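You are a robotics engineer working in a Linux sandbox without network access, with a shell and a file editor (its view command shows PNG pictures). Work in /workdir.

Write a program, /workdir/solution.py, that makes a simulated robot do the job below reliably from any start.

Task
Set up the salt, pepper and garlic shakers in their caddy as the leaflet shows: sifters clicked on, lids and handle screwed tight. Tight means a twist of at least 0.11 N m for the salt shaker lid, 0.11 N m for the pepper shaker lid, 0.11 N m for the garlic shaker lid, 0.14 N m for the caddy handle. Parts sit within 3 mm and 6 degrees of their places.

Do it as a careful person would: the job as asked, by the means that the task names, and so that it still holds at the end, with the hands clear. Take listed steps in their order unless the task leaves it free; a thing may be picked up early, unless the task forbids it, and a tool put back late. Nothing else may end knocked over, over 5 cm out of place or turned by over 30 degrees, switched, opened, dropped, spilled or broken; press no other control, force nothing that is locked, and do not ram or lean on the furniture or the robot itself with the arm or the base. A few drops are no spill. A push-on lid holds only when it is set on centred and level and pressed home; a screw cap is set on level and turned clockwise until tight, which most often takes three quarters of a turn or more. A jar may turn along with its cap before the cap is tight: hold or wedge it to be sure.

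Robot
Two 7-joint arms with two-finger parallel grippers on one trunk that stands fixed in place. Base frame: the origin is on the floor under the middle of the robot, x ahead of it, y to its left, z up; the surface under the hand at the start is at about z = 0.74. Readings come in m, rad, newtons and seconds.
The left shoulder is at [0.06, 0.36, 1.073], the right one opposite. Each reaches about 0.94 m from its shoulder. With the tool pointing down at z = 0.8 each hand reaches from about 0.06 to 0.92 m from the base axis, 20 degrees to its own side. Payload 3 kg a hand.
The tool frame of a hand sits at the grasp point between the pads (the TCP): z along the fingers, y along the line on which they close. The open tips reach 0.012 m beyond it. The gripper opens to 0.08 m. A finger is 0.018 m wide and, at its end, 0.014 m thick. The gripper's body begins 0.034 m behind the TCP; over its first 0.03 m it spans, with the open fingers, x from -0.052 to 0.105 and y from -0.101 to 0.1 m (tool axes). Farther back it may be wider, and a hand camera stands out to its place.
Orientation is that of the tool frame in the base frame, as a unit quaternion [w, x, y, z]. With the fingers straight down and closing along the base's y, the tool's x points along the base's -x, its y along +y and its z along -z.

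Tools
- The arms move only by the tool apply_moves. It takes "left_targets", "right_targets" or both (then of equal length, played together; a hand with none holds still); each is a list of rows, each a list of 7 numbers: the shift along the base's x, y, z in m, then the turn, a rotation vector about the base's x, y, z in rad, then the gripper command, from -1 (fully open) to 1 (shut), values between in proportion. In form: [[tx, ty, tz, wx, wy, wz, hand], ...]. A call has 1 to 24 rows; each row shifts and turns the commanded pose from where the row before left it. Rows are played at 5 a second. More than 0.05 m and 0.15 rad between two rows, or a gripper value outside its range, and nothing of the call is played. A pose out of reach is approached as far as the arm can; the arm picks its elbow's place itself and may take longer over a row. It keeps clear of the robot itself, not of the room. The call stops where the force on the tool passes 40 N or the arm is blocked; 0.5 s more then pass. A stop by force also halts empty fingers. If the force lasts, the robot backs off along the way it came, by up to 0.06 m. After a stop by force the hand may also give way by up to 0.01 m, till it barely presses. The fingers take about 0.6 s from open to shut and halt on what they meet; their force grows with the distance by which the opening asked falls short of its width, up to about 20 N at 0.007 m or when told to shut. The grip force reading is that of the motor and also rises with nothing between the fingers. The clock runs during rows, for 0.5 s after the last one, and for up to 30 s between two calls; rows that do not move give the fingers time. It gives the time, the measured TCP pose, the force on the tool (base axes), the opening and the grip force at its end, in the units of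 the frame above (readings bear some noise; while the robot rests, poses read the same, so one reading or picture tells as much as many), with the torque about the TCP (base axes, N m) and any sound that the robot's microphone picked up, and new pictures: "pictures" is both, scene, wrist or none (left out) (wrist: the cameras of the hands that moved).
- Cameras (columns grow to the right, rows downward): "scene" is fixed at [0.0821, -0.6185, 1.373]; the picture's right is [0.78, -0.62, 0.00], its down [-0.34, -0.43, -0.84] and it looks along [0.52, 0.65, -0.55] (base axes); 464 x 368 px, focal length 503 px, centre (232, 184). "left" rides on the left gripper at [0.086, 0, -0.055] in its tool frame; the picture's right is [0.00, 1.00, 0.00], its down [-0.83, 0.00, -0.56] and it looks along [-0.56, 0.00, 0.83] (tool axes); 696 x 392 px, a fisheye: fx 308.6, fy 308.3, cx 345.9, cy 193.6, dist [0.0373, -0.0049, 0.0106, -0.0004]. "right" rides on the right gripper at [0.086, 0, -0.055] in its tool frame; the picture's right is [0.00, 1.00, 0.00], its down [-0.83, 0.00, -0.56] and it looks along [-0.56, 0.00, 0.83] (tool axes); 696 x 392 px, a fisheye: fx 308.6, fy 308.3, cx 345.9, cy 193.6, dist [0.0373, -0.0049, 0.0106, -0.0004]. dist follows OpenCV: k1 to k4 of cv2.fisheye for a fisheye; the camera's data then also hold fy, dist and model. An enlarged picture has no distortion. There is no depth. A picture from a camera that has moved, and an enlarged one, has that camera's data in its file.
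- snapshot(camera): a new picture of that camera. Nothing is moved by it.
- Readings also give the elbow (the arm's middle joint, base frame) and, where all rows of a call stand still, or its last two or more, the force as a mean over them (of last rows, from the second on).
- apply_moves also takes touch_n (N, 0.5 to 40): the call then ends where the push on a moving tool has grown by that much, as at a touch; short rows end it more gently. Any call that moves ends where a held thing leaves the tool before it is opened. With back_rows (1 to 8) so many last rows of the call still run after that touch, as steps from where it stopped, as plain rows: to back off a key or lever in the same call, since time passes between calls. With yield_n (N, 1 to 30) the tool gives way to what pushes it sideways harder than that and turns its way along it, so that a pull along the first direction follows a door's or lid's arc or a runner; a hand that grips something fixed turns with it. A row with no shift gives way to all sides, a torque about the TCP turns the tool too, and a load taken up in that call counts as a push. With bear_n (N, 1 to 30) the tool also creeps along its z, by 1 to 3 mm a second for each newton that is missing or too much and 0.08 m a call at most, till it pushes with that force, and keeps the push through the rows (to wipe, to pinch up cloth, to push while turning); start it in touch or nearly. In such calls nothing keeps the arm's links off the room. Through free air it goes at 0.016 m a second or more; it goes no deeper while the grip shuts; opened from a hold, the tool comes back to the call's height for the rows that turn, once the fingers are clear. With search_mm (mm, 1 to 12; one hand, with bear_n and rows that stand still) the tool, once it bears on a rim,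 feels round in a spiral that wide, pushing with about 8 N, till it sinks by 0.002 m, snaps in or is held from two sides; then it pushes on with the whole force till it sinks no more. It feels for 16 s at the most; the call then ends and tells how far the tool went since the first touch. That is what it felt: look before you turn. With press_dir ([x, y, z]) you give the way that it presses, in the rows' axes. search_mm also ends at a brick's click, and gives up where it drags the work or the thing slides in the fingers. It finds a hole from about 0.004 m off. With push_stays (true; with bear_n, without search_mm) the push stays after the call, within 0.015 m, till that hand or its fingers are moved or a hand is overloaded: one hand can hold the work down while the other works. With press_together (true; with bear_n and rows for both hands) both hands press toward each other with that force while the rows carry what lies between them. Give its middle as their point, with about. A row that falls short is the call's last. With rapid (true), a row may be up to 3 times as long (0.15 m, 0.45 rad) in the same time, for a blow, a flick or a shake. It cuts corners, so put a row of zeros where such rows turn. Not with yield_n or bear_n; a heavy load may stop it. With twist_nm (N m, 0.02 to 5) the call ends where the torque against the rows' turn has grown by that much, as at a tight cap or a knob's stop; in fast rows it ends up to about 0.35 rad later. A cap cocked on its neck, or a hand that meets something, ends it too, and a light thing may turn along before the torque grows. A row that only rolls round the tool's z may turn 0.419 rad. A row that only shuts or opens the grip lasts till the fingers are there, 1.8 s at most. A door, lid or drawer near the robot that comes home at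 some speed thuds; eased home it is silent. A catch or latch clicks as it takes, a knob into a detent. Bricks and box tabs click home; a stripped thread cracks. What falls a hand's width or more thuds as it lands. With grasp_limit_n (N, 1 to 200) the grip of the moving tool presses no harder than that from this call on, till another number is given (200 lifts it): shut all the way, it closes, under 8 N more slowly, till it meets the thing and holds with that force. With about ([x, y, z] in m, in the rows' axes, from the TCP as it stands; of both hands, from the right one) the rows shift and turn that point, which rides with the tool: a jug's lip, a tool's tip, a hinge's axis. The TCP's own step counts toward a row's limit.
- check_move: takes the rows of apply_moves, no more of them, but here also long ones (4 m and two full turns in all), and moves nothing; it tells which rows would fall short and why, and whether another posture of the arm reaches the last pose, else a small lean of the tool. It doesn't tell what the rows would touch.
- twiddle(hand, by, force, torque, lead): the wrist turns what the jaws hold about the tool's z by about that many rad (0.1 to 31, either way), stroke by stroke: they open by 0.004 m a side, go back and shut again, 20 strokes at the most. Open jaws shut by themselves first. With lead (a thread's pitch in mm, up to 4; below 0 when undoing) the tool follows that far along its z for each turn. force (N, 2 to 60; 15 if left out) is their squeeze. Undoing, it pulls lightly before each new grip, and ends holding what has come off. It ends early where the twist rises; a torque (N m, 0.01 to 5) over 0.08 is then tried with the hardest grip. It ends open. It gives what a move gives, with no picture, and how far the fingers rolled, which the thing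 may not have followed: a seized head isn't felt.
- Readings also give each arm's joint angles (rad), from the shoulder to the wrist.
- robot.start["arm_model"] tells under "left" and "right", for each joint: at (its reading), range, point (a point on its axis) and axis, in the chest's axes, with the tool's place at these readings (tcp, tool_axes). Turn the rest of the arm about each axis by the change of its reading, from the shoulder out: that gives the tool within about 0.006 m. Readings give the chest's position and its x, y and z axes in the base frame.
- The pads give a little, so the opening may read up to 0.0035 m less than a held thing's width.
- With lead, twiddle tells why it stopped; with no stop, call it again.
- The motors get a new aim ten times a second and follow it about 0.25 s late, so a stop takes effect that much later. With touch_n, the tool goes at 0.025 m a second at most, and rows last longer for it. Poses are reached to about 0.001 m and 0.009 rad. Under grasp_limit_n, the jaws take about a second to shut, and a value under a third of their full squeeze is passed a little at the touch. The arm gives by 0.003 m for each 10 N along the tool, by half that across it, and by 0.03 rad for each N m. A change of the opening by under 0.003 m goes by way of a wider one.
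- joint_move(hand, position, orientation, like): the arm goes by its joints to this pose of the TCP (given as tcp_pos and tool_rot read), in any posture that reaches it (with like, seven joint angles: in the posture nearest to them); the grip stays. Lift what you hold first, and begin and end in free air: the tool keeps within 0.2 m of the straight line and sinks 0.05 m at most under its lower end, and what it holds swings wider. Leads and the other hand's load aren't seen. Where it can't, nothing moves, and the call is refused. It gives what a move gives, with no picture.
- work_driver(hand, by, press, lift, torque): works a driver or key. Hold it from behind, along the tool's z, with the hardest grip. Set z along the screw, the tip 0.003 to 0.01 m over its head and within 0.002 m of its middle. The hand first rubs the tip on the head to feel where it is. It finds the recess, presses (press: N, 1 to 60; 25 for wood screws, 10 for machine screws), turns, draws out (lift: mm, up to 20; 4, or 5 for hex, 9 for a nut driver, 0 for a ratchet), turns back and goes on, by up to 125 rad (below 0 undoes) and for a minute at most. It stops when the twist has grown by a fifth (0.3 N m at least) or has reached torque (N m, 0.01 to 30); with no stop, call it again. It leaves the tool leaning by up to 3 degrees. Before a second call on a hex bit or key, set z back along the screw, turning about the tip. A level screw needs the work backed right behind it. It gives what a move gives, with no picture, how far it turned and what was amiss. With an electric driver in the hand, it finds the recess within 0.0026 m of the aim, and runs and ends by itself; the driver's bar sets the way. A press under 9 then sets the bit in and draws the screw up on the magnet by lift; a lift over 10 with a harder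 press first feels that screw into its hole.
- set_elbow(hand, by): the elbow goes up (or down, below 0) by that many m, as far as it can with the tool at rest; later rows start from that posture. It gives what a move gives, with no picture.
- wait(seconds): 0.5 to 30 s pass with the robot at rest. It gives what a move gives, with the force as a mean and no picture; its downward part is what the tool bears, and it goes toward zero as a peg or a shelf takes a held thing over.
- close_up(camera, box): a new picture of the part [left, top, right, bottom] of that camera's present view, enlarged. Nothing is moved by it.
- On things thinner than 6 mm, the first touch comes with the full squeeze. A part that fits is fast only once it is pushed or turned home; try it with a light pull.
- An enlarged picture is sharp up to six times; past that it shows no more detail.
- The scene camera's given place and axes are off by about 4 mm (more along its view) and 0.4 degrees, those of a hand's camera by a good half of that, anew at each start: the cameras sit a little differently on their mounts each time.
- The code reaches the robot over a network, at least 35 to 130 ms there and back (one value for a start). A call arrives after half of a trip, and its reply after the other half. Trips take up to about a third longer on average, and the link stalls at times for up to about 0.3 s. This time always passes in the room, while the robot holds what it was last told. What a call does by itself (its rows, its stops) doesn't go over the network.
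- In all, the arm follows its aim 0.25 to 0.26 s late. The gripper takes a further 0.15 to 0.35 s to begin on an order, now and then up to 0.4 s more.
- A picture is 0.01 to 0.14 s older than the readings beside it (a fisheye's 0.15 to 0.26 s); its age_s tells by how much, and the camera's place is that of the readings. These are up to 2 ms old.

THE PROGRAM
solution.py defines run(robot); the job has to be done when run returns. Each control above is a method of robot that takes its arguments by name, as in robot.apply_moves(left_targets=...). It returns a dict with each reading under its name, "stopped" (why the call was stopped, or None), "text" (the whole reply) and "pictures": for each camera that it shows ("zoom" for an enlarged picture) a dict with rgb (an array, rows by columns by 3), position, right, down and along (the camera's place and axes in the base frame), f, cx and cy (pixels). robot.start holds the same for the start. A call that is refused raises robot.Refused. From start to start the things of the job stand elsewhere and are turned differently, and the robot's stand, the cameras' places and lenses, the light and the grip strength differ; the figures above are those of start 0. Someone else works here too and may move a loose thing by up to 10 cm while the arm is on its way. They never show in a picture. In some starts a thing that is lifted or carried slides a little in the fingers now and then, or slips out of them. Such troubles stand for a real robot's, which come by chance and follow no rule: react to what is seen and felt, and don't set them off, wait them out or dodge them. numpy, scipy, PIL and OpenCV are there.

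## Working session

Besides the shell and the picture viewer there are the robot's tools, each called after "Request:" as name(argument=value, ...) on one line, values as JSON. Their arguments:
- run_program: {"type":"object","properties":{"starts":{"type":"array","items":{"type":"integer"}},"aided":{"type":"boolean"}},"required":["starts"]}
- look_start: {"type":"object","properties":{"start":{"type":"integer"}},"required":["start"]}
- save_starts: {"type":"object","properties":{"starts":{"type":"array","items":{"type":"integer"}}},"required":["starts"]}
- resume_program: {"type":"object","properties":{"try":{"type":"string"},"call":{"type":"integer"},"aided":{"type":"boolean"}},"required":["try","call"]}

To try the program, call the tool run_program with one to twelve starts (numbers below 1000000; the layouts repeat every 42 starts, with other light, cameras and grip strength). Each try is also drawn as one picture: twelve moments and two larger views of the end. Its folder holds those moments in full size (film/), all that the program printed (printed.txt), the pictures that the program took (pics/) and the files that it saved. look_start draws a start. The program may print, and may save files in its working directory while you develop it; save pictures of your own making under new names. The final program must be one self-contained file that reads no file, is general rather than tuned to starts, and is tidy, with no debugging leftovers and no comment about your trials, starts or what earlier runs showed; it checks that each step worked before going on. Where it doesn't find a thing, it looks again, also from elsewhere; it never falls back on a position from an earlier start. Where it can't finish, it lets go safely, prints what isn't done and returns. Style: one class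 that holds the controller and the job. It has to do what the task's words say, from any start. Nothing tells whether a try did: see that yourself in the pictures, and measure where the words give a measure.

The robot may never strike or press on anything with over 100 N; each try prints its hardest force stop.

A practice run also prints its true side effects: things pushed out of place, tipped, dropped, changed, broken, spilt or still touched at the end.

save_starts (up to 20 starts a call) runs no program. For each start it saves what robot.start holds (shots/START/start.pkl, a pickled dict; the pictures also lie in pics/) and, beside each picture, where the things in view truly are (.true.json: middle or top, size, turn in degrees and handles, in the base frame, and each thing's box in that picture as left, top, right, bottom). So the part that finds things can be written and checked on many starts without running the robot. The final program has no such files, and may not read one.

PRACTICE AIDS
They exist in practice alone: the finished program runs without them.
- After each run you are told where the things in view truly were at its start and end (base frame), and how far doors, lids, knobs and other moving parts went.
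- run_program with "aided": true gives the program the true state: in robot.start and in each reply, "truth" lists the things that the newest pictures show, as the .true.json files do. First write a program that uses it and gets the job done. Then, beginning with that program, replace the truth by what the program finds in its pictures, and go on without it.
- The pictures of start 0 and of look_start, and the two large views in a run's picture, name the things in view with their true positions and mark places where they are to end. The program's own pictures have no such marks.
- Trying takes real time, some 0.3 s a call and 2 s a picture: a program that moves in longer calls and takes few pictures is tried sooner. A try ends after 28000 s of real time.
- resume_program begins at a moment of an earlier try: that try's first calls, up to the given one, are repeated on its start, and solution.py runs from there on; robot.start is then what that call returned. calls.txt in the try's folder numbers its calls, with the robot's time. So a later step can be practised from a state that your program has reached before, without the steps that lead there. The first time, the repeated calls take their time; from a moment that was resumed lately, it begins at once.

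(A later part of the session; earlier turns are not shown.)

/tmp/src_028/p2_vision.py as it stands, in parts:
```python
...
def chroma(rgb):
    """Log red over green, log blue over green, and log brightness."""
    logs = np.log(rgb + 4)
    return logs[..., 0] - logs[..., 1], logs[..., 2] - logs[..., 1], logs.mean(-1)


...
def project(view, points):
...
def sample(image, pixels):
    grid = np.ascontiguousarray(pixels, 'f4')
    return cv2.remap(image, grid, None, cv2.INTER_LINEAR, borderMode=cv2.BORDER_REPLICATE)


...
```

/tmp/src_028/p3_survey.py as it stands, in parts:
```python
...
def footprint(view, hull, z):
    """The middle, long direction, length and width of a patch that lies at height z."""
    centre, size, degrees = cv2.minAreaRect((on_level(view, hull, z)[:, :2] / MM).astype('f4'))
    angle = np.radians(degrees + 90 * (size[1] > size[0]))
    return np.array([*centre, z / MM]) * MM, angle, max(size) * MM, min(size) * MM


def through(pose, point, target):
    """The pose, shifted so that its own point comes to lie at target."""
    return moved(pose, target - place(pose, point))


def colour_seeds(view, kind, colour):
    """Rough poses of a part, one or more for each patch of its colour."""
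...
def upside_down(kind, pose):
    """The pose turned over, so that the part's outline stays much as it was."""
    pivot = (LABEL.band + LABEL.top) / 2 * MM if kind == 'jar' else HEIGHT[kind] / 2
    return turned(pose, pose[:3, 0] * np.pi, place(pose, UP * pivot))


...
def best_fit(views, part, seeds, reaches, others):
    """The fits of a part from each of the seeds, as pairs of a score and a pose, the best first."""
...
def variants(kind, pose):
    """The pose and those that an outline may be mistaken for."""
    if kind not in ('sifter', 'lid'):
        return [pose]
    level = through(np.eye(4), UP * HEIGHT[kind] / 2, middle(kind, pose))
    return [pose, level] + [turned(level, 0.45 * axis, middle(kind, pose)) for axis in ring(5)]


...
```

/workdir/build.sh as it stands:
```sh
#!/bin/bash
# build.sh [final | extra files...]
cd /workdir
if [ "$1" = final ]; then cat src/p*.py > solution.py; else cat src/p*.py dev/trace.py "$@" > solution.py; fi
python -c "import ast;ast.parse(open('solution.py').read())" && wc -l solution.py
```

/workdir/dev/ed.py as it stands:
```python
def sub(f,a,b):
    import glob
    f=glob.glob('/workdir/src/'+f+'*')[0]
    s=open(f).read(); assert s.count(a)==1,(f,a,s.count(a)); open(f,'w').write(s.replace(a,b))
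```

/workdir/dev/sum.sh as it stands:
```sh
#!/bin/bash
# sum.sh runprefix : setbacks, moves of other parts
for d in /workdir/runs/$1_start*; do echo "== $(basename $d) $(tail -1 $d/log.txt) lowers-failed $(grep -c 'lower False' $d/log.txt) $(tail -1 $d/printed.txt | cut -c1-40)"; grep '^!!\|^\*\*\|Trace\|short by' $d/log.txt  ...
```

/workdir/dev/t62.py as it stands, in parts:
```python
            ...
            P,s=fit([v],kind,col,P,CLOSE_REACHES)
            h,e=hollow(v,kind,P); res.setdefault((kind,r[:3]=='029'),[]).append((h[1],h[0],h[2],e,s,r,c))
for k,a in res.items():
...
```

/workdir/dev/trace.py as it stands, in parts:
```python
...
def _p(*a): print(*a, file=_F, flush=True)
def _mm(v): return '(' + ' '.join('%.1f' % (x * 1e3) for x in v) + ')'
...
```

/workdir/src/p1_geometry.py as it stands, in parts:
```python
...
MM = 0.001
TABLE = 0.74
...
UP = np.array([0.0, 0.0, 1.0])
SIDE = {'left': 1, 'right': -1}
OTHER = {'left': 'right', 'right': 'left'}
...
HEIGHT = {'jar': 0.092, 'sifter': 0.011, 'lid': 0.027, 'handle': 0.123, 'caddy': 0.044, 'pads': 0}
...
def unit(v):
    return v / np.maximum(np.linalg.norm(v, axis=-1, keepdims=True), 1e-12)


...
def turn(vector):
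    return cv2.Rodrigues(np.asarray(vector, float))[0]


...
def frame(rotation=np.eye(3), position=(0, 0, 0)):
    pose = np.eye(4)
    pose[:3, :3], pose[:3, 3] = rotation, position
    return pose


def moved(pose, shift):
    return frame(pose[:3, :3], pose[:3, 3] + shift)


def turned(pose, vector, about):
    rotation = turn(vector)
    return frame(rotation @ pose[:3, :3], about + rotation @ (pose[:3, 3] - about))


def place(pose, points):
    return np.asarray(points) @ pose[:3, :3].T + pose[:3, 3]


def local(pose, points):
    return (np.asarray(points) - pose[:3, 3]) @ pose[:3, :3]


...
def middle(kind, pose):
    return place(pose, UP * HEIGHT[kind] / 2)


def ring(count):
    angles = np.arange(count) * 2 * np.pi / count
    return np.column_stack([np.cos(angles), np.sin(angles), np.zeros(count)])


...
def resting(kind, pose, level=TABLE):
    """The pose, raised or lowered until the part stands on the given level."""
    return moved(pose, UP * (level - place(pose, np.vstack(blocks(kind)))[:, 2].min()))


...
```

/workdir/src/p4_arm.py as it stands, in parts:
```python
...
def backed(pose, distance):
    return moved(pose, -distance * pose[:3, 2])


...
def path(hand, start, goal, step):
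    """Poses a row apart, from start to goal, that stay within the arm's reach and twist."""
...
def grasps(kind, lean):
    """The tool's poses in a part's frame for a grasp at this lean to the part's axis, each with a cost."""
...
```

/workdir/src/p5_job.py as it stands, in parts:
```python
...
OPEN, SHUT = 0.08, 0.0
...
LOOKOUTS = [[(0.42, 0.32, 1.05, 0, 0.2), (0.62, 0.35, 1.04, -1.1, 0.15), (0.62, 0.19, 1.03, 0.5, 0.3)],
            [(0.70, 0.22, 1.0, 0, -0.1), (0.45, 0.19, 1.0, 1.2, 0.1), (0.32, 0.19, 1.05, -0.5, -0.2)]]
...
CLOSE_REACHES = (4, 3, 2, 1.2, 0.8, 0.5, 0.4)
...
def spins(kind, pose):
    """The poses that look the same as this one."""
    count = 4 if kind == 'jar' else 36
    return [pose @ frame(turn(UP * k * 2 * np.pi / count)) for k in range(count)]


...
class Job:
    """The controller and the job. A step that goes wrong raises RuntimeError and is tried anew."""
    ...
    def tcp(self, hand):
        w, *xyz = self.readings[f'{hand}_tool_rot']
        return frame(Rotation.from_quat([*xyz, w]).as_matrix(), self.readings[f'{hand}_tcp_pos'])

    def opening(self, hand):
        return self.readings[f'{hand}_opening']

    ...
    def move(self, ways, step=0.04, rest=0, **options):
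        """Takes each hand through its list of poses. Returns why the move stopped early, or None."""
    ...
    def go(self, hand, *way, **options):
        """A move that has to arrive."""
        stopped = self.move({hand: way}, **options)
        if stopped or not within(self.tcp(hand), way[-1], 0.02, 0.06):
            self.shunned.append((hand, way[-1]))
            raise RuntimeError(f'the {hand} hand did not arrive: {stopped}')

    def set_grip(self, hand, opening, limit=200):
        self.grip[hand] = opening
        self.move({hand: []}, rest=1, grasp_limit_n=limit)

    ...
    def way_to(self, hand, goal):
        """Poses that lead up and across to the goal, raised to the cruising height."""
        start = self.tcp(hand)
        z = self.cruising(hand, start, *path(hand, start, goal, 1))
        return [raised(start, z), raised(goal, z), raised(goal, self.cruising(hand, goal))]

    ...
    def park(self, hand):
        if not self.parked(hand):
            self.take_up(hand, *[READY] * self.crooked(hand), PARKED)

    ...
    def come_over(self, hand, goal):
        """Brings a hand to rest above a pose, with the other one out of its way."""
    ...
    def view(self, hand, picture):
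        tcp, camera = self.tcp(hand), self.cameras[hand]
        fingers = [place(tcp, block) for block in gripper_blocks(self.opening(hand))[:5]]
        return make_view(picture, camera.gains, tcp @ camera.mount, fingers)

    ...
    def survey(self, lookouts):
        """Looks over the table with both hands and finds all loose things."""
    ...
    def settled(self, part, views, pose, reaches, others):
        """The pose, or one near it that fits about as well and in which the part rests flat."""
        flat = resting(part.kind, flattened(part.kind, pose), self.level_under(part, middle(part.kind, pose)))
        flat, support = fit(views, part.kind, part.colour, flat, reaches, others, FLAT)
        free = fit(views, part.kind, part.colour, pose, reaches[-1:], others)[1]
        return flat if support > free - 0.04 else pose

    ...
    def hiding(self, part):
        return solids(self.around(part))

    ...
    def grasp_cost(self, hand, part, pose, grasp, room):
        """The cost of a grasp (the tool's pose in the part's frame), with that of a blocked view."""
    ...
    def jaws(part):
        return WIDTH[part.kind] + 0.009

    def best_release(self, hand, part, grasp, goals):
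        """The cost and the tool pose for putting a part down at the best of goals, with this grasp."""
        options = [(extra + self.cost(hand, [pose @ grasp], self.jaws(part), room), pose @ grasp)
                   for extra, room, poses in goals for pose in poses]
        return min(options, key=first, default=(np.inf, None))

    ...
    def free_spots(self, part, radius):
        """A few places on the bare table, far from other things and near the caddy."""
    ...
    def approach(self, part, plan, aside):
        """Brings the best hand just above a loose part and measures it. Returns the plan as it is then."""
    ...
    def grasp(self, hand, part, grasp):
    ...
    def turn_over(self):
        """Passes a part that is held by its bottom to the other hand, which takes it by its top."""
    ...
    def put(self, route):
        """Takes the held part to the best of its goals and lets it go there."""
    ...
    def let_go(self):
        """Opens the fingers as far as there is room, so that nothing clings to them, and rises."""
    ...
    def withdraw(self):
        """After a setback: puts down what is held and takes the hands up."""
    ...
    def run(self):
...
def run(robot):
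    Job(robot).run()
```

```bash
cd /workdir && python - <<'E'
import sys; sys.path.insert(0,'dev')
from ed import sub
sub('p1', """LABEL = Simple""", """BORE = {'sifter': 16.0, 'lid': 19.1}
LABEL = Simple""")
sub('p3', """def variants(kind, pose):
    \"\"\"The pose and those that an outline may be mistaken for.\"\"\"
    if kind not in ('sifter', 'lid'):
        return [pose]
    level = through(np.eye(4), UP * HEIGHT[kind] / 2, middle(kind, pose))
    return [pose, level] + [turned(level, 0.45 * axis, middle(kind, pose)) for axis in ring(5)]
""", """def variants(kind, pose, tips):
    \"\"\"The pose and, for a sifter or a lid, the upright one and that tipped by each of tips.\"\"\"
    if kind not in BORE:
        return [pose]
    level = through(np.eye(4), UP * HEIGHT[kind] / 2, middle(kind, pose))
    return [pose, level] + [turned(level, tip, middle(kind, pose)) for tip in tips]


def right_way_up(view, kind, pose):
    \"\"\"The pose of a sifter or a lid, turned over if a close view shows its hollow at the other end.\"\"\"
    facing = unit(local(pose, view.eye) - UP * HEIGHT[kind] / 2)[2]
    if kind not in BORE or abs(facing) < 0.45:
        return pose
    rings = np.array([ring(48) * (BORE[kind] + offset) * MM + UP * HEIGHT[kind] * (facing > 0) for offset in (0.6, -1.6)])
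    rim, inside = chroma(sample(view.rgb, project(view, place(pose, rings))))[2]
    return upside_down(kind, pose) if (np.median(rim - inside) > 0.2) == (facing > 0) else pose
""")
sub('p3', """variants(part.kind, pose)]""", """variants(part.kind, pose, LEANING)]""")
sub('p3', """# ---------------------------------------------------------------- finding parts
""", """# ---------------------------------------------------------------- finding parts

LEANING, LYING = 0.45 * ring(5), np.pi / 2 * ring(8)

""")
sub('p5', """        pose = best_fit(views, part, variants(part.kind, part.pose), reaches, others)[0][1]
        pose = self.settled(part, views, pose, CLOSE_REACHES, others)
""", """        pose = best_fit(views, part, variants(part.kind, part.pose, [*LEANING, *LYING]), reaches, others)[0][1]
        pose = self.settled(part, views, right_way_up(views[-1], part.kind, pose), CLOSE_REACHES, others)
""")
E
cat > dev/x5.py <<'E'

def flip(job, part):
    _p('FLIP', part.name); job.cur = part.name
    plan = job.approach(part, job.plan(part, True), True)
    job.grasp(plan.hand, part, plan.grasp)
    job.go(plan.hand, moved(job.tcp(plan.hand), UP * 0.03), step=0.015)
    job.held.pose = job.held.taken = upside_down(part.kind, job.held.pose)
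    job.turn_over()
    job.put(job.standing_goals)

def lay(job, part):
    _p('LAY', part.name); job.cur = part.name
    job.approach(part, job.plan(part, True), True)
    room = job.room(part, middle(part.kind, part.pose)); room.hiding = job.hiding(part)
    c, hand, g = min(((job.grasp_cost(h, part, part.pose, s @ grasps(part.kind, -0.5)[0][0], room), h, s @ grasps(part.kind, -0.5)[0][0]) for h in SIDE for s in spins(part.kind, np.eye(4))), key=first)
    _p('cost', c)
    job.grip[hand] = job.jaws(part) + .008
    job.come_over(hand, backed(part.pose @ g, 0.07))
    job.grasp(hand, part, g)
    job.go(hand, moved(job.tcp(hand), UP * 0.03), step=0.015)
    def goals(part):
        return [(0, job.room(part, s), [resting(part.kind, through(frame(turn(UP*a) @ turn([0, 1.42, 0])) @ frame(turn(UP*b)), UP*HEIGHT[part.kind]/2, s), TABLE+.004) for a in np.arange(12)*np.pi/6 for b in np.arctan2(-g[0,1], g[1,1])+np.array([0,np.pi])]) for s in job.free_spots(part, .05)]
    cost, release = job.best_release(hand, part, np.linalg.inv(job.held.pose), goals(part)); _p('release', cost)
    job.come_over(hand, release); job.move({hand: [moved(release, UP*.02)]}); job.move({hand: [moved(release, -UP*.005)]}, touch_n=3)
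    job.let_go(); part.lost = True

def experiment(job):
    job.survey(LOOKOUTS[0])
    for k, part in enumerate(job.parts[4:10]):
        try: (flip if k in (0, 1, 3) else lay)(job, part)
        except RuntimeError: job.withdraw()
    _p('RUN'); job.run()
E
./build.sh dev/x5.py; cat /tmp/new0.txt /tmp/new1.txt
```

```text
1871 solution.py
layout 22 028_start148 carries 12 104s
   pepper shaker      t 90 left  lying c40.0 h65 lam  90 lean 10 st0.677 gap -0.0 pepper shaker lid | put 28.5 garlic shaker
layout 19 028_start145 carries 13 105s
   salt sifter        t  0 left  seat_ c11.7 h14 lam  -0 lean  0 st0.679 gap -1.0 rail | put 6.3 salt shaker
   aside caddy handle for garlic sifter 36.5
layout 11 028_start137 carries 11 102s
   salt shaker lid    t  0 right seat_ c10.2 h28 lam  15 lean 15 st0.709 gap 2.7 caddy handle | put 8.8 salt sifter
   pepper shaker lid  t  0 right stand c23.6 h29 lam -38 lean 37 st0.715 gap -1.8 rail | put 21.4 garlic shaker
layout 9 016_start51 carries 10 49s
   salt sifter        t  4 right seat_ c30.8 h19 lam  30 lean 26 st0.715 gap -0.0 rail | put 6.1 salt shaker
layout 14 019_start98 carries 10 43s
layout 17 028_start143 carries 11 99s
   aside caddy handle for pepper shaker 17.7
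layout 16 028_start142 carries 11 168s
   aside salt shaker lid for salt shaker 2.0
layout 18 019_start102 carries 10 53s
layout 20 019_start104 carries 12 121s
   salt sifter        t  7 left  seat_ c28.1 h18 lam  15 lean 15 st0.705 gap 9.2 leaf | put 6.1 salt shaker
layout 24 019_start108 carries 10 50s
layout 26 019_start110 carries 10 131s
layout 28 022_start112 carries 12 147s
   aside salt shaker lid for garlic shaker 3.3
layout 30 028_start156 carries 12 68s
layout 32 022_start116 carries 11 74s
   aside pepper sifter for salt shaker 1.9
   garlic sifter      t  3 right seat_ c15.4 h18 lam  -7 lean  5 st0.687 gap 2.1 rail | put 5.8 garlic shaker
layout 34 022_start118 carries 13 79s
layout 36 022_start120 carries 13 57s
layout 38 022_start122 carries 10 80s
layout 40 028_start124 carries 12 49s
layout 0 028_start126 carries 14 53s
layout 2 016_start44 carries 12 127s
layout 4 016_start46 carries 12 142s
layout 21 019_start105 carries 10 50s
layout 23 019_start107 carries 10 47s
layout 25 016_start67 carries 12 85s
layout 27 022_start111 carries 10 41s
layout 29 022_start113 carries 10 35s
layout 31 022_start115 carries 10 42s
   pepper sifter      t 17 right seat_ c33.8 h18 lam  -7 lean 15 st0.717 gap 4.1 rail | put 5.8 pepper shaker
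layout 33 022_start117 carries 11 43s
   aside garlic shaker lid for salt shaker 2.1
layout 35 022_start119 carries 13 171s
   aside caddy handle for garlic shaker 24.5
layout 37 022_start121 carries 10 51s
layout 39 028_start123 carries 10 67s
layout 41 028_start125 carries 13 60s
   aside pepper sifter for pepper shaker 1.6
layout 1 016_start43 carries 14 64s
layout 3 016_start45 carries 10 56s
layout 5 016_start47 carries 10 47s
layout 7 016_start49 carries 10 54s
layout 13 028_start139 carries 10 51s
layout 15 019_start99 carries 10 43s
layout 6 016_start48 carries 10 49s
layout 8 016_start50 carries 10 105s
layout 10 028_start136 carries 12 62s
layout 12 016_start54 carries 12 75s
```

Request:
run_program(starts=[139,131,133], aided=true)

```text
start 139: the program ran to its end; ended at 1502 s after 550 calls; force stops 0; side effects: none; picture: runs/030_start139/film.png
truly, at the start (base frame, m): iron caddy middle [0.63, 0.075, 0.762], turned -90.0 degrees; salt shaker middle [0.476, 0.236, 0.786], turned -123.0 degrees; pepper shaker middle [0.597, 0.374, 0.792], turned 43.0 degrees; garlic shaker middle [0.768, 0.101, 0.786], turned -112.0 degrees; salt sifter middle [0.505, 0.058, 0.745], turned 110.0 degrees; salt shaker lid middle [0.492, -0.219, 0.753], turned 62.0 degrees; pepper sifter middle [0.517, 0.124, 0.745], turned -123.0 degrees; pepper shaker lid middle [0.785, -0.169, 0.762], turned -166.0 degrees; garlic sifter middle [0.756, -0.016, 0.745], turned -168.0 degrees; garlic shaker lid middle [0.592, -0.153, 0.762], turned -113.0 degrees; caddy handle middle [0.695, -0.176, 0.81], turned 123.0 degrees; shaker lid board middle [0.679, -0.158, 0.759], turned -89.0 degrees; shaker jar board middle [0.675, 0.293, 0.759], turned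 -88.0 degrees; orange t-shirt middle [0.776, -0.383, 0.772], its own corners (two of the hem, then the upper outer ends) [[0.769, -0.304, 0.741], [0.778, -0.376, 0.741], [0.676, -0.432, 0.741], [0.851, -0.328, 0.741]], the middle of its top edge [0.751, -0.467, 0.745], 20% lying open
truly, at the end (base frame, m): iron caddy middle [0.63, 0.075, 0.762], turned -90.0 degrees; salt shaker middle [0.622, 0.146, 0.797], turned -90.0 degrees; pepper shaker middle [0.621, 0.075, 0.797], turned 1.0 degrees; garlic shaker middle [0.621, 0.003, 0.797], turned -178.0 degrees; salt shaker lid middle [0.622, 0.146, 0.836], turned -170.0 degrees; pepper shaker lid middle [0.621, 0.075, 0.836], turned -87.0 degrees; garlic shaker lid middle [0.621, 0.003, 0.836], turned 19.0 degrees; caddy handle middle [0.681, 0.075, 0.832], turned 123.0 degrees
The shakers are in the caddy, the sifters are on, and the lids and the handle are tight.

start 131: the program ran to its end; ended at 1526 s after 525 calls; force stops 1, the hardest at 40 N; side effects: none; picture: runs/030_start131/film.png
truly, at the start (base frame, m): iron caddy middle [0.658, 0.059, 0.762], turned -8.0 degrees; salt shaker middle [0.474, 0.3, 0.786], turned -58.0 degrees; pepper shaker middle [0.659, 0.395, 0.786], turned -86.0 degrees; garlic shaker middle [0.58, 0.198, 0.786], turned -176.0 degrees; salt sifter middle [0.718, 0.183, 0.745], turned 154.0 degrees; salt shaker lid middle [0.45, -0.141, 0.753], turned 116.0 degrees; pepper sifter middle [0.446, 0.208, 0.745], turned -166.0 degrees; pepper shaker lid middle [0.736, -0.14, 0.762], turned 24.0 degrees; garlic sifter middle [0.58, -0.214, 0.754], turned 147.0 degrees; garlic shaker lid middle [0.42, -0.045, 0.753], turned 91.0 degrees; caddy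 handle middle [0.646, -0.075, 0.81], turned 27.0 degrees; shaker jar board middle [0.67, 0.29, 0.759], turned -90.0 degrees; shaker lid board middle [0.67, -0.147, 0.759], turned -90.0 degrees; orange t-shirt middle [0.776, -0.383, 0.772], its own corners (two of the hem, then the upper outer ends) [[0.769, -0.304, 0.741], [0.778, -0.376, 0.741], [0.676, -0.432, 0.741], [0.851, -0.328, 0.741]], the middle of its top edge [0.751, -0.467, 0.745], 20% lying open; teal towel middle [0.735, 0.502, 0.765], its own corners [[0.858, 0.478, 0.744], [0.762, 0.512, 0.741], [0.608, 0.552, 0.741], [0.758, 0.578, 0.741]], 19% lying open
truly, at the end (base frame, m): iron caddy middle [0.658, 0.058, 0.762], turned -7.0 degrees; salt shaker middle [0.585, 0.058, 0.797], turned -7.0 degrees; pepper shaker middle [0.657, 0.049, 0.797], turned -7.0 degrees; garlic shaker middle [0.729, 0.04, 0.797], turned 173.0 degrees; salt sifter middle [0.585, 0.058, 0.84], turned -75.0 degrees; salt shaker lid middle [0.585, 0.058, 0.836], turned -133.0 degrees; pepper shaker lid middle [0.657, 0.049, 0.836], turned 147.0 degrees; garlic shaker lid middle [0.729, 0.04, 0.836], turned 119.0 degrees; caddy handle middle [0.664, 0.109, 0.832], turned 30.0 degrees
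The shakers are in the caddy, the sifters are on, and the lids and the handle are tight.

start 133: the program ran to its end; ended at 1818 s after 671 calls; force stops 1, the hardest at 40 N; side effects: none; picture: runs/030_start133/film.png
truly, at the start (base frame, m): iron caddy middle [0.63, 0.025, 0.762], turned -90.0 degrees; salt shaker middle [0.525, 0.298, 0.795], turned -89.0 degrees; pepper shaker middle [0.587, 0.184, 0.795], turned -119.0 degrees; garlic shaker middle [0.691, 0.347, 0.79], turned -17.0 degrees; salt sifter middle [0.748, 0.123, 0.745], turned -179.0 degrees; salt shaker lid middle [0.768, -0.215, 0.762], turned -43.0 degrees; pepper sifter middle [0.688, -0.212, 0.754], turned -174.0 degrees; pepper shaker lid middle [0.751, -0.06, 0.753], turned 84.0 degrees; garlic sifter middle [0.596, -0.134, 0.754], turned 46.0 degrees; garlic shaker lid middle [0.779, 0.056, 0.753], turned 20.0 degrees; caddy handle middle [0.487, -0.131, 0.801], turned -49.0 degrees; shaker jar board middle [0.659, 0.244, 0.759], turned -86.0 degrees; shaker lid board middle [0.67, -0.197, 0.759], turned -90.0 degrees; orange t-shirt middle [0.776, -0.433, 0.772], its own corners (two of the hem, then the upper outer ends) [[0.769, -0.354, 0.741], [0.778, -0.426, 0.741], [0.676, -0.481, 0.741], [0.851, -0.378, 0.741]], the middle of its top edge [0.752, -0.517, 0.745], 20% lying open; teal towel middle [0.734, 0.453, 0.765], its own corners [[0.858, 0.428, 0.744], [0.761, 0.462, 0.741], [0.608, 0.502, 0.741], [0.758, 0.528, 0.741]], 19% lying open
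truly, at the end (base frame, m): iron caddy middle [0.63, 0.025, 0.762], turned -90.0 degrees; salt shaker middle [0.621, 0.097, 0.797], turned -1.0 degrees; pepper shaker middle [0.621, 0.026, 0.797], turned -91.0 degrees; garlic shaker middle [0.621, -0.046, 0.797], turned 0.0 degrees; salt shaker lid middle [0.621, 0.097, 0.836], turned -120.0 degrees; pepper shaker lid middle [0.621, 0.026, 0.836], turned 160.0 degrees; garlic sifter middle [0.621, -0.046, 0.84], turned 135.0 degrees; garlic shaker lid middle [0.621, -0.046, 0.836], turned 77.0 degrees; caddy handle middle [0.681, 0.025, 0.832], turned -4.0 degrees
The shakers are in the caddy, the sifters are on, and the lids and the handle are tight.
```

```bash
cd /workdir; dev/sum.sh 030 170 14; for s in 139 131 133; do echo "=== $s"; sed -n '/^RUN/,$p' runs/030_start$s/log.txt | grep 'advance\|approach\|inspect' | grep -A40 'sifter' | grep 'approach\|inspect' | cut -c1-110 | awk '/approach/{a=$0;n=0} /inspect/{if(n++==0)print a, $0}' | cut -c1-170; done
```

```text
== 030_start131 end 1525.6 cpu 456 wall 2930 elbow 0.38 0.38 lowers-failed 0 The shakers are in the caddy, the sifter
!! #53 [149] grasp: the fingers did not close on the pepper sifter best 0.00
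!! #229 [622] note: the garlic sifter slipped out of the fingers best 0.00
** #447 moved salt shaker [0.474, 0.3, 0.786] -> [0.586, 0.058, 0.797] tilt 0->0 (last seen #108)
** #447 moved pepper shaker [0.659, 0.395, 0.786] -> [0.656, 0.049, 0.797] tilt 0->0 (last seen #108)
** #447 moved garlic shaker [0.58, 0.198, 0.786] -> [0.729, 0.04, 0.797] tilt 0->0 (last seen #108)
** #447 moved salt sifter [0.561, -0.36, 0.745] -> [0.586, 0.058, 0.84] tilt 180->0 (last seen #108)
** #447 moved pepper shaker lid [0.736, -0.14, 0.762] -> [0.656, 0.049, 0.836] tilt 0->0 (last seen #108)
** #447 moved garlic sifter [0.537, 0.085, 0.745] -> [0.729, 0.04, 0.84] tilt 0->0 (last seen #108)
** #447 moved garlic shaker lid [0.42, -0.045, 0.753] -> [0.729, 0.04, 0.836] tilt 0->0 (last seen #108)
== 030_start133 end 1818.3 cpu 488 wall 3403 elbow 0.43 0.45 lowers-failed 0 The shakers are in the caddy, the sifter
** #136 moved salt shaker [0.525, 0.298, 0.795] -> [0.524, 0.319, 0.791] tilt 0->26 (last seen #135)
** #137 moved salt shaker [0.524, 0.319, 0.791] -> [0.522, 0.367, 0.763] tilt 26->90 (last seen #136)
** #137 moved salt shaker lid [0.54, 0.421, 0.753] -> [0.554, 0.458, 0.753] tilt 180->180 (last seen #136)
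** #154 moved caddy handle [0.487, -0.131, 0.801] -> [0.477, -0.062, 0.755] tilt 0->89 (last seen #153)
   #154 [436] apply_m left p[0.3931, -0.1976, 0.8787] F[-1.3, -1.6, 1.1] M[-0.01, 0.0, -0.09] w0.0419 stopped in row 6 (left hand): the force on the tool passed its limit
   #155 [437] apply_m left p[0.3904, -0.1959, 0.8743] F[0.7, -0.3, 0.0] M[-0.01, 0.01, 0.02] w0.0419 stopped in row 1 (left hand): the arm was blocked (hand on something 
   #158 [443] apply_m right p[0.5676, -0.247, 1.05] F[-0.5, 0.1, 0.3] M[0.02, 0.01, -0.04] w0.0796  right hand out of reach, approached as far as the arm can: row 8 (row 
!! #314 [762] inspect: the garlic shaker lid is not where it was best 0.25
!! #379 [925] inspect: the pepper shaker lid is not where it was best 0.25
== 030_start139 end 1502.1 cpu 396 wall 2984 elbow 0.38 0.38 lowers-failed 0 The shakers are in the caddy, the sifter
!! #134 [379] reach_for: the fingers met something beside the pepper shaker lid best 0.00
** #385 moved salt shaker [0.476, 0.236, 0.786] -> [0.621, 0.147, 0.797] tilt 0->0 (last seen #116)
** #385 moved pepper shaker [0.597, 0.374, 0.792] -> [0.62, 0.074, 0.797] tilt 14->0 (last seen #116)
** #385 moved garlic shaker [0.768, 0.101, 0.786] -> [0.621, 0.002, 0.797] tilt 0->0 (last seen #116)
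** #385 moved salt sifter [0.44, 0.02, 0.745] -> [0.621, 0.147, 0.84] tilt 180->0 (last seen #116)
** #385 moved pepper sifter [0.52, 0.459, 0.745] -> [0.62, 0.074, 0.84] tilt 180->0 (last seen #116)
** #385 moved pepper shaker lid [0.785, -0.169, 0.762] -> [0.778, -0.169, 0.762] tilt 0->0 (last seen #116)
** #385 moved garlic sifter [0.382, -0.158, 0.745] -> [0.621, 0.002, 0.84] tilt 180->0 (last seen #116)
** #385 moved garlic shaker lid [0.592, -0.153, 0.762] -> [0.538, 0.104, 0.753] tilt 0->180 (last seen #116)
** #385 moved caddy handle [0.695, -0.176, 0.81] -> [0.688, -0.176, 0.81] tilt 0->0 (last seen #116)
** #385 moved shaker lid board [0.679, -0.158, 0.759] -> [0.673, -0.158, 0.759] tilt 0->0 (last seen #116)
=== 139
#222 [542] approach salt sifter   #225 inspect at(440.3 20.8 745.5) t180.0 s0.74 
#253 [624] approach salt sifter   #256 inspect at(419.1 60.9 745.5) t0.0 s0.79 
#272 [658] approach pepper sifter   #278 inspect at(519.8 458.9 745.5) t180.0 s0.77 
#305 [737] approach pepper sifter   #308 inspect at(419.3 60.6 745.5) t0.0 s0.79 
#324 [772] approach garlic sifter   #327 inspect at(381.6 -158.5 745.5) t180.0 s0.77 
#357 [869] approach garlic sifter   #360 inspect at(418.9 59.4 745.5) t0.0 s0.79 
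#377 [908] approach salt shaker lid   #380 inspect at(459.5 -79.8 753.5) t180.0 s0.74 
#406 [993] approach salt shaker lid   #409 inspect at(440.4 -79.5 753.5) t0.0 ERR(0.4 0.5 0.5) tt0 ty-60.0 s0.81 
#433 [1092] approach pepper shaker lid   #436 inspect at(777.8 -169.6 762.5) t0.0 ERR(-0.2 -0.6 0.5) tt0 ty-166.0 s0.74 
#460 [1184] approach garlic shaker lid   #463 inspect at(537.1 104.4 753.5) t180.0 ERR(-0.9 0.4 0.5) tt180 ty154.0 s0.82 
#489 [1271] approach garlic shaker lid   #492 inspect at(460.5 80.3 753.5) t0.0 ERR(0.5 0.3 0.5) tt0 ty-62.0 s0.82 
#516 [1365] approach caddy handle   #522 inspect at(688.2 -176.5 810.5) t0.0 ERR(0.2 -0.5 0.5) tt0 ty123.0 s0.75 
=== 131
#216 [543] approach garlic sifter   #219 inspect at(536.3 85.0 745.5) t0.0 s0.78 
#235 [633] approach garlic sifter   #239 inspect at(537.6 83.7 745.5) t0.0 s0.77 
#253 [706] approach garlic sifter   #256 inspect at(419.8 -58.2 745.5) t0.0 s0.79 
#272 [745] approach pepper sifter   #275 inspect at(407.1 283.3 745.5) t0.0 s0.79 
#291 [779] approach salt sifter   #297 inspect at(560.3 -359.6 745.5) t180.0 s0.77 
#323 [854] approach salt sifter   #326 inspect at(419.6 -59.5 745.5) t0.0 s0.78 
#342 [888] approach garlic shaker lid   #349 inspect at(421.9 78.9 761.6) t90.0 s0.77 
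#367 [962] approach garlic shaker lid   #371 inspect at(443.3 60.3 761.6) t90.0 s0.74 
#406 [1123] approach pepper shaker lid   #409 inspect at(419.2 -277.5 761.6) t90.0 s0.78 
#436 [1228] approach salt shaker lid   #442 inspect at(518.2 460.2 753.5) t180.0 s0.81 
#468 [1304] approach salt shaker lid   #471 inspect at(419.5 -27.8 753.5) t0.0 ERR(0.5 0.2 0.5) tt0 ty42.0 s0.82 
#495 [1395] approach caddy handle   #498 inspect at(645.9 -75.0 810.5) t0.0 ERR(-0.1 0.0 0.5) tt0 ty27.0 s0.79 
=== 133
#275 [643] approach salt sifter   #281 inspect at(460.0 19.6 745.5) t0.0 ERR(0.0 -0.4 0.5) tt180 ty138.0 s0.70 
#324 [775] approach salt sifter   #329 inspect at(579.6 -400.2 745.5) t0.0 ERR(-0.4 -0.2 0.5) tt0 ty-129.0 s0.79 
#345 [821] approach pepper sifter   #348 inspect at(381.3 -79.2 745.5) t180.0 ERR(0.3 -0.2 0.5) tt180 ty-126.0 s0.77 
#389 [940] approach pepper sifter   #394 inspect at(379.6 60.2 745.5) t0.0 ERR(-0.4 0.2 0.5) tt0 ty-114.0 s0.79 
#410 [997] approach garlic sifter   #413 inspect at(445.8 144.8 745.5) t180.0 ERR(-0.2 0.8 0.5) tt180 ty-109.0 s0.75 
#442 [1099] approach garlic sifter   #445 inspect at(420.3 100.4 745.5) t0.0 ERR(0.3 0.4 0.5) tt0 ty135.0 s0.79 
#461 [1134] approach salt shaker lid   #467 inspect at(553.3 457.7 753.5) t180.0 ERR(-0.7 -0.3 0.5) tt180 ty102.0 s0.82 
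#493 [1211] approach salt shaker lid   #496 inspect at(419.8 100.2 753.5) t0.0 ERR(0.8 0.2 0.5) tt0 ty-8.0 s0.82 
#525 [1322] approach pepper shaker lid   #528 inspect at(398.8 286.7 761.9) t87.1 ERR(-1.2 -0.3 -0.1) tt90 ty90.0 s0.75 
#559 [1443] approach garlic shaker lid   #565 inspect at(509.1 -189.4 761.6) t89.4 ERR(1.1 -0.4 -0.4) tt90 ty73.0 s0.78 
#583 [1517] approach garlic shaker lid   #586 inspect at(421.1 100.2 761.2) t90.9 ERR(0.1 1.2 -0.8) tt90 ty-90.0 s0.73 
#611 [1623] approach caddy handle   #614 inspect at(479.4 -62.4 750.2) t91.3 ERR(0.4 -1.4 -3.8) tt89 ty18.0 s0.75 
```

```bash
cd /workdir && L=runs/030_start131/log.txt; grep -n 'FLIP\|LAY\|^RUN\|limit' $L | cut -c1-150; grep -B12 -A8 '^!! #53 ' $L | cut -c1-200; echo ...; grep -B14 -A8 '^!! #229 ' $L | cut -c1-200
```

```text
13:FLIP salt sifter
36:FLIP pepper sifter
50:LAY garlic sifter
62:   #70 [203] apply_m left p[0.4531, 0.08, 0.8765] F[-0.1, 0.0, -0.2] M[-0.02, 0.0, -0.01] w0.0338 stopped in row 5 (left hand): the force on the to
66:FLIP salt shaker lid
95:LAY pepper shaker lid
111:LAY garlic shaker lid
126:RUN
FLIP pepper sifter
  #42 plan pepper sifter c8.9 left standing_goals h16.5 lam-0 lean2 tw1.84 st0.348  8.1s
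#42 [114] approach pepper sifter
   #44 [127] joint_m right p[0.3597, -0.4206, 1.0501] F[0.2, 0.7, 0.2] M[0.02, -0.05, 0.0] w0.0796 
   #45 [129] joint_m left p[0.5999, 0.2199, 1.0495] F[0.4, -0.2, 0.6] M[0.02, 0.01, 0.0] w0.08 
  #48 inspect at(445.7 207.9 745.5) t0.0 ERR(-0.3 -0.1 0.5) tt0 ty-166.0 s0.79 
  #48 plan pepper sifter c6.1 left standing_goals h14.5 lam-0 lean0 tw1.69 st0.345  8.1s
  #50 inspect at(445.7 207.8 745.5) t0.0 ERR(-0.3 -0.2 0.5) tt0 ty-166.0 s0.88 
   #51 [146] apply_m left p[0.4454, 0.2078, 0.7633] F[0.3, -0.9, 0.0] M[0.04, -0.01, 0.01] w0.0478 
   #52 [147] apply_m left p[0.4453, 0.2077, 0.7544] F[-0.2, -0.7, 0.0] M[0.0, -0.03, -0.05] w0.0478 
  #52 reach_for off(-0.4 -0.1 -0.1)  
  #53 set_grip 0.0  
!! #53 [149] grasp: the fingers did not close on the pepper sifter best 0.00
  #54 set_grip 0.0118  
LAY garlic sifter
  #56 plan garlic sifter c8.1 left standing_goals h17.6 lam7 lean5 tw-0.71 st0.693  8.1s
#56 [153] approach garlic sifter
  #60 inspect at(580.5 -213.5 754.5) t0.0 ERR(0.5 0.5 0.5) tt0 ty147.0 s0.79 
  #60 plan garlic sifter c5.7 left standing_goals h14.5 lam-0 lean0 tw-0.68 st0.694  8.4s
  #62 inspect at(580.3 -213.9 753.7) t0.6 ERR(0.3 0.1 -0.3) tt0 ty147.0 s0.88 
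cost 2.9545575368779833
...
  #216 in_the_way -> None  22.6s
#216 [543] approach garlic sifter
  #219 inspect at(536.3 85.0 745.5) t0.0 s0.78 
  #219 plan garlic sifter c15.4 left standing_goals h17.2 lam-45 lean45 tw-1.49 st0.410  13.6s
  #222 find garlic shaker lid  at(421.2 78.6 761.6) t90.0 s0.75 
  #223 inspect at(538.1 83.8 745.5) t0.0 s0.77 
  #223 inspect at(538.4 83.8 742.3) t1.3 s0.77 
  #223 plan garlic sifter c20.5 left standing_goals h19.2 lam-45 lean46 tw-1.68 st0.414  14.1s
  #225 inspect at(538.0 83.9 745.5) t0.0 s0.77 
   #226 [617] apply_m left p[0.5325, 0.0857, 0.7647] F[0.4, -0.3, -0.1] M[0.01, -0.02, 0.0] w0.0477 
   #227 [618] apply_m left p[0.5376, 0.0839, 0.7594] F[1.0, -0.1, -0.2] M[-0.02, -0.03, 0.03] w0.0477 
  #227 reach_for off(-0.4 -0.0 0.2)  
  #228 set_grip 0.0341  
   #229 [622] apply_m left p[0.5373, 0.0837, 0.7892] F[0.1, 0.2, 0.3] M[0.01, 0.02, 0.06] w0.0001 stopped in row 3 (left hand): the held thing left the tool
!! #229 [622] note: the garlic sifter slipped out of the fingers best 0.00
  #230 set_grip 0.0121  
#232 [626] advance ======== garlic sifter
  #235 find garlic sifter  at(535.3 84.2 745.5) t0.0 s0.72 
  #235 plan garlic sifter c15.3 left standing_goals h17.2 lam-45 lean45 tw-1.82 st0.407  13.2s
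  #235 plan garlic sifter c12.6 left standing_goals h17.2 lam-45 lean45 tw-1.44 st0.409  12.3s
  #235 plan garlic sifter c15.3 left standing_goals h17.2 lam-45 lean45 tw-1.82 st0.407  12.2s
  #235 in_the_way -> None  24.5s
#235 [633] approach garlic sifter
```

```bash
cd /workdir && L=runs/030_start133/log.txt; grep -n 'FLIP\|LAY\|^RUN' $L | tr '\n' ';'; echo; grep -B9 -A6 '^\*\* #136 ' $L | cut -c1-190; echo ...; grep -B9 -A4 '^\*\* #154 ' $L | cut -c1-190; echo ...;  grep -A14 '^#275 .*approach' $L | cut -c1-150; grep -B5 '^!! #3' $L | cut -c1-150
```

```text
13:FLIP salt sifter;36:FLIP pepper sifter;58:LAY garlic sifter;74:FLIP salt shaker lid;98:LAY pepper shaker lid;119:LAY garlic shaker lid;137:RUN;
  #126 inspect at(751.2 -60.0 753.5) t0.0 ERR(0.2 0.0 0.5) tt0 ty84.0 s0.80 
cost 15.453979919370047
   #128 [349] joint_m right p[0.3596, -0.4196, 1.0498] F[-0.1, 0.3, 0.3] M[-0.05, 0.0, -0.01] w0.0519 
   #129 [352] joint_m left p[0.5995, 0.2201, 1.05] F[0.7, -0.7, 0.0] M[-0.03, 0.01, -0.01] w0.0798 
   #131 [363] apply_m left p[0.7503, -0.0557, 0.7669] F[1.1, 0.6, -0.2] M[0.02, -0.03, 0.02] w0.0559 
   #132 [364] apply_m left p[0.751, -0.0602, 0.76] F[-0.3, 0.0, 0.2] M[-0.02, 0.0, -0.02] w0.0559 
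  #132 reach_for off(-0.2 -0.2 -0.3)  
  #133 set_grip 0.0418  
release inf
** #136 moved salt shaker [0.525, 0.298, 0.795] -> [0.524, 0.319, 0.791] tilt 0->26 (last seen #135)
** #137 moved salt shaker [0.524, 0.319, 0.791] -> [0.522, 0.367, 0.763] tilt 26->90 (last seen #136)
** #137 moved salt shaker lid [0.54, 0.421, 0.753] -> [0.554, 0.458, 0.753] tilt 180->180 (last seen #136)
   #137 [376] apply_m left p[0.4061, 0.2598, 0.7658] F[0.7, 0.4, 1.1] M[-0.05, -0.01, 0.01] w0.0418 stopped in row 1 (left hand): touch
  #138 set_grip 0.0769  
LAY garlic shaker lid
  #139 plan garlic shaker lid c6.2 left standing_goals h20.3 lam-30 lean30 tw-1.00 st0.669  8.8s
...
  #143 inspect at(779.2 56.4 753.2) t3.7 ERR(0.2 0.4 0.2) tt0 ty20.0 s0.82 
  #143 plan garlic shaker lid c6.5 left standing_goals h20.0 lam-23 lean23 tw-1.16 st0.678  8.7s
  #145 inspect at(779.5 55.9 753.5) t0.0 ERR(0.5 -0.1 0.5) tt0 ty20.0 s0.89 
cost 3.0956646975025532
   #148 [421] apply_m left p[0.7767, 0.053, 0.768] F[0.0, -0.1, 0.0] M[0.0, -0.01, -0.01] w0.0557 
   #149 [422] apply_m left p[0.7803, 0.0556, 0.7598] F[0.0, 0.2, 0.4] M[0.0, 0.0, -0.03] w0.0557 
  #149 reach_for off(0.8 -0.3 -0.5)  
  #150 set_grip 0.0421  
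release inf
** #154 moved caddy handle [0.487, -0.131, 0.801] -> [0.477, -0.062, 0.755] tilt 0->89 (last seen #153)
   #154 [436] apply_m left p[0.3931, -0.1976, 0.8787] F[-1.3, -1.6, 1.1] M[-0.01, 0.0, -0.09] w0.0419 stopped in row 6 (left hand): the force on the tool passed its limit at 40 N (the readin
   #155 [437] apply_m left p[0.3904, -0.1959, 0.8743] F[0.7, -0.3, 0.0] M[-0.01, 0.01, 0.02] w0.0419 stopped in row 1 (left hand): the arm was blocked (hand on something outside) left hand o
   #156 [439] apply_m left p[0.3907, -0.1958, 0.8746] F[0.3, -0.3, 0.1] M[0.0, 0.01, 0.03] w0.08  heard: thud
  #156 set_grip 0.08  
...
#275 [643] approach salt sifter
   #277 [659] joint_m right p[0.3593, -0.4194, 1.05] F[-0.6, 0.5, 0.5] M[0.01, -0.05, 0.01] w0.0796 
   #278 [662] joint_m left p[0.6001, 0.2199, 1.0504] F[0.6, 0.6, 0.0] M[-0.01, 0.02, 0.0] w0.0784 
  #281 inspect at(460.0 19.6 745.5) t0.0 ERR(0.0 -0.4 0.5) tt180 ty138.0 s0.70 
  #281 plan salt sifter c3.9 left seat_goals h14.5 lam-0 lean0 tw-0.02 st0.451  4.4s
  #283 inspect at(460.0 20.0 745.5) t180.0 ERR(0.0 -0.0 0.5) tt180 ty138.0 s0.77 
  #283 plan salt sifter c3.7 left turning_goals h-4.6 lam-172 lean8 tw0.01 st0.434  14.4s
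  #285 find garlic shaker lid LOST at(511.6 -190.5 759.0) t42.5 ERR(3.6 -1.5 -3.0) tt90 ty73.0 s0.00 
  #286 inspect at(459.9 20.0 745.5) t180.0 ERR(-0.1 0.0 0.5) tt180 ty138.0 s0.76 
  #286 inspect at(460.1 19.4 744.2) t179.4 ERR(0.1 -0.6 -0.8) tt180 ty138.0 s0.91 
  #286 plan salt sifter c5.2 left turning_goals h-4.6 lam-172 lean7 tw0.02 st0.436  14.1s
  #288 inspect at(460.0 19.5 744.4) t179.2 ERR(0.0 -0.5 -0.6) tt180 ty138.0 s0.92 
   #289 [712] apply_m left p[0.4611, 0.0203, 0.7615] F[0.4, -0.1, 0.1] M[0.05, 0.0, -0.01] w0.0478 
   #290 [713] apply_m left p[0.4602, 0.0198, 0.7544] F[-0.1, 0.7, -1.3] M[0.03, 0.01, -0.01] w0.0478 
  #290 reach_for off(0.1 0.4 -0.1)  
   #309 [753] apply_m right p[0.5788, -0.3997, 0.7602] F[0.2, 0.2, 0.3] M[-0.05, 0.0, 0.03] w0.0337 
   #310 [754] apply_m right p[0.5791, -0.3998, 0.755] F[0.6, 0.1, 0.3] M[0.0, 0.0, 0.02] w0.0337 stopped in row 2 (right hand): touch
  #310 lower True off(0.2 0.3 -0.7)  
  #311 set_grip 0.08  
#312 [758] advance ======== salt sifter
!! #314 [762] inspect: the garlic shaker lid is not where it was best 0.25
--
   #374 [917] apply_m left p[0.3788, 0.06, 0.7617] F[-0.1, 0.8, 0.7] M[-0.02, -0.02, 0.01] w0.0336 
   #375 [918] apply_m left p[0.3802, 0.0595, 0.7558] F[0.3, -0.9, -0.7] M[-0.01, 0.01, 0.01] w0.0336 stopped in row 2 (left hand): touch
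  #375 lower True off(0.8 -0.3 -0.8)  
  #376 set_grip 0.0799  
#377 [922] advance ======== pepper sifter
!! #379 [925] inspect: the pepper shaker lid is not where it was best 0.25
```

```bash
cd /workdir && python - <<'E'
import sys; sys.path.insert(0,'dev')
from ed import sub
sub('p3', """def colour_seeds(view, kind, colour):
    \"\"\"Rough poses of a part, one or more for each patch of its colour.\"\"\"""", """def colour_seeds(view, kind, colour, level):
    \"\"\"Rough poses of a part that rests at about this level, one or more for each patch of its colour.\"\"\"""")
sub('p3', """frame(turn([pitch, 0, 0])), TABLE + 0.003)""", """frame(turn([pitch, 0, 0])), level)""")
sub('p3', """footprint(view, hull, TABLE + 0.004 + HEIGHT[kind] * 0.6)""", """footprint(view, hull, level + HEIGHT[kind] * 0.6)""")
sub('p3', """            seeds = [seed for view in views for seed in colour_seeds(view, part.kind, part.colour)]
""", """            levels = TABLE + np.array([0.003, 0.04, 0.085] if part.dropped else [0.003])
            seeds = [seed for view in views for level in levels for seed in colour_seeds(view, part.kind, part.colour, level)]
""")
sub('p5', """pose=None, lost=True, mounted=False""", """pose=None, lost=True, dropped=False, mounted=False""")
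sub('p5', """                self.held, part.lost = None, True
""", """                self.held, part.lost, part.dropped = None, True, True
""")
E
cat > dev/x6.py <<'E'

_rng = np.random.default_rng(int(abs(time.time() * 1000)) % 100000); _dropped = set()
_come_over = Job.come_over
def _drop(s, hand, goal):
    if s.held and s.held.part.name not in _dropped:
        part = s.held.part; _dropped.add(part.name)
        if _rng.random() < .5:
            s.park(OTHER[hand]); poses = [s.tcp(hand)]
            for g in s.way_to(hand, goal): poses += path(hand, poses[-1], g, .02)
            k = min(int(len(poses) * _rng.uniform(.35, 1.15)), len(poses) - 1)
            s.move({hand: poses[1:k + 1]}, rest=1)
            _p(f'!! DROP {part.name} at {_mm(middle(part.kind, part.pose))} {k}/{len(poses)}')
            s.set_grip(hand, s.opening(hand) + .006); s.set_grip(hand, SHUT)
    _come_over(s, hand, goal)
Job.come_over = _drop
E
./build.sh dev/x6.py; cd dev; sed -i "s/r\[:3\]=='029'/abs(float(m[5]))>150/" t62.py; OMP_NUM_THREADS=1 python t62.py 030 | cut -c1-70 | head -60
```

```text
1855 solution.py
('sifter', False) 42
   [-0.42 -0.52 -0.3   0.84  0.75] 030_start133 17
   [-0.39 -0.52 -0.26  0.84  0.73] 030_start131 17
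   [ 0.   -0.09  0.17  0.83  0.77] 030_start133 76
   [ 0.02 -0.21  0.16  0.83  0.79] 030_start131 328
   [ 0.05 -0.23  0.15  0.83  0.79] 030_start131 258
   [ 0.1  -0.15  0.22  0.83  0.79] 030_start131 277
   [0.74 0.24 0.98 0.93 0.67] 030_start133 281
('lid', False) 51
   [-0.06 -0.27  0.01  0.24  0.78] 030_start133 588
   [-0.05 -0.23  0.    0.14  0.73] 030_start133 586
   [ 0.02 -0.    0.29  0.79  0.58] 030_start139 132
   [ 0.03 -0.01  0.07  0.14  0.7 ] 030_start131 412
   [0.07 0.   0.11 0.03 0.69] 030_start133 531
   [ 0.12  0.02  0.25 -0.4   0.78] 030_start133 570
   [ 0.19  0.05  0.39 -0.26  0.81] 030_start133 568
('sifter', True) 18
   [0.39 0.05 0.73 0.83 0.67] 030_start133 283
   [ 0.44  0.33  0.77 -0.81  0.77] 030_start131 299
   [ 0.47  0.35  0.69 -0.89  0.77] 030_start133 418
   [ 0.49  0.45  0.54 -0.82  0.77] 030_start139 280
   [0.56 0.48 0.6  0.94 0.68] 030_start133 348
   [ 0.58  0.48  0.82 -0.97  0.77] 030_start133 353
   [0.58 0.46 0.68 0.95 0.68] 030_start139 327
   [0.59 0.38 0.76 0.93 0.68] 030_start131 297
   [0.64 0.42 0.88 0.95 0.68] 030_start139 278
   [ 0.65  0.4   0.93 -0.97  0.77] 030_start133 416
   [ 0.67  0.28  0.84 -0.88  0.75] 030_start133 286
   [ 0.68  0.55  0.77 -0.99  0.77] 030_start133 351
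   [ 0.7   0.31  0.83 -0.76  0.77] 030_start133 288
   [ 0.75  0.47  0.84 -0.99  0.77] 030_start139 332
   [ 0.78  0.54  0.83 -1.    0.77] 030_start139 330
   [0.84 0.17 1.16 0.94 0.63] 030_start139 225
   [ 0.9   0.14  1.19 -0.83  0.74] 030_start139 227
   [1.11 0.14 1.2  0.92 0.68] 030_start133 413
('lid', True) 8
   [ 0.28 -0.01  0.77  0.88  0.82] 030_start139 463
   [ 0.4   0.35  0.55 -0.65  0.82] 030_start139 465
   [0.49 0.35 0.76 0.94 0.72] 030_start139 380
   [0.49 0.15 0.96 0.93 0.82] 030_start133 467
   [0.55 0.14 0.94 0.93 0.8 ] 030_start131 442
   [ 0.63  0.47  0.76 -0.82  0.82] 030_start131 444
   [ 0.63  0.48  0.73 -0.82  0.82] 030_start133 469
   [ 0.74  0.56  0.87 -0.82  0.75] 030_start139 382
```

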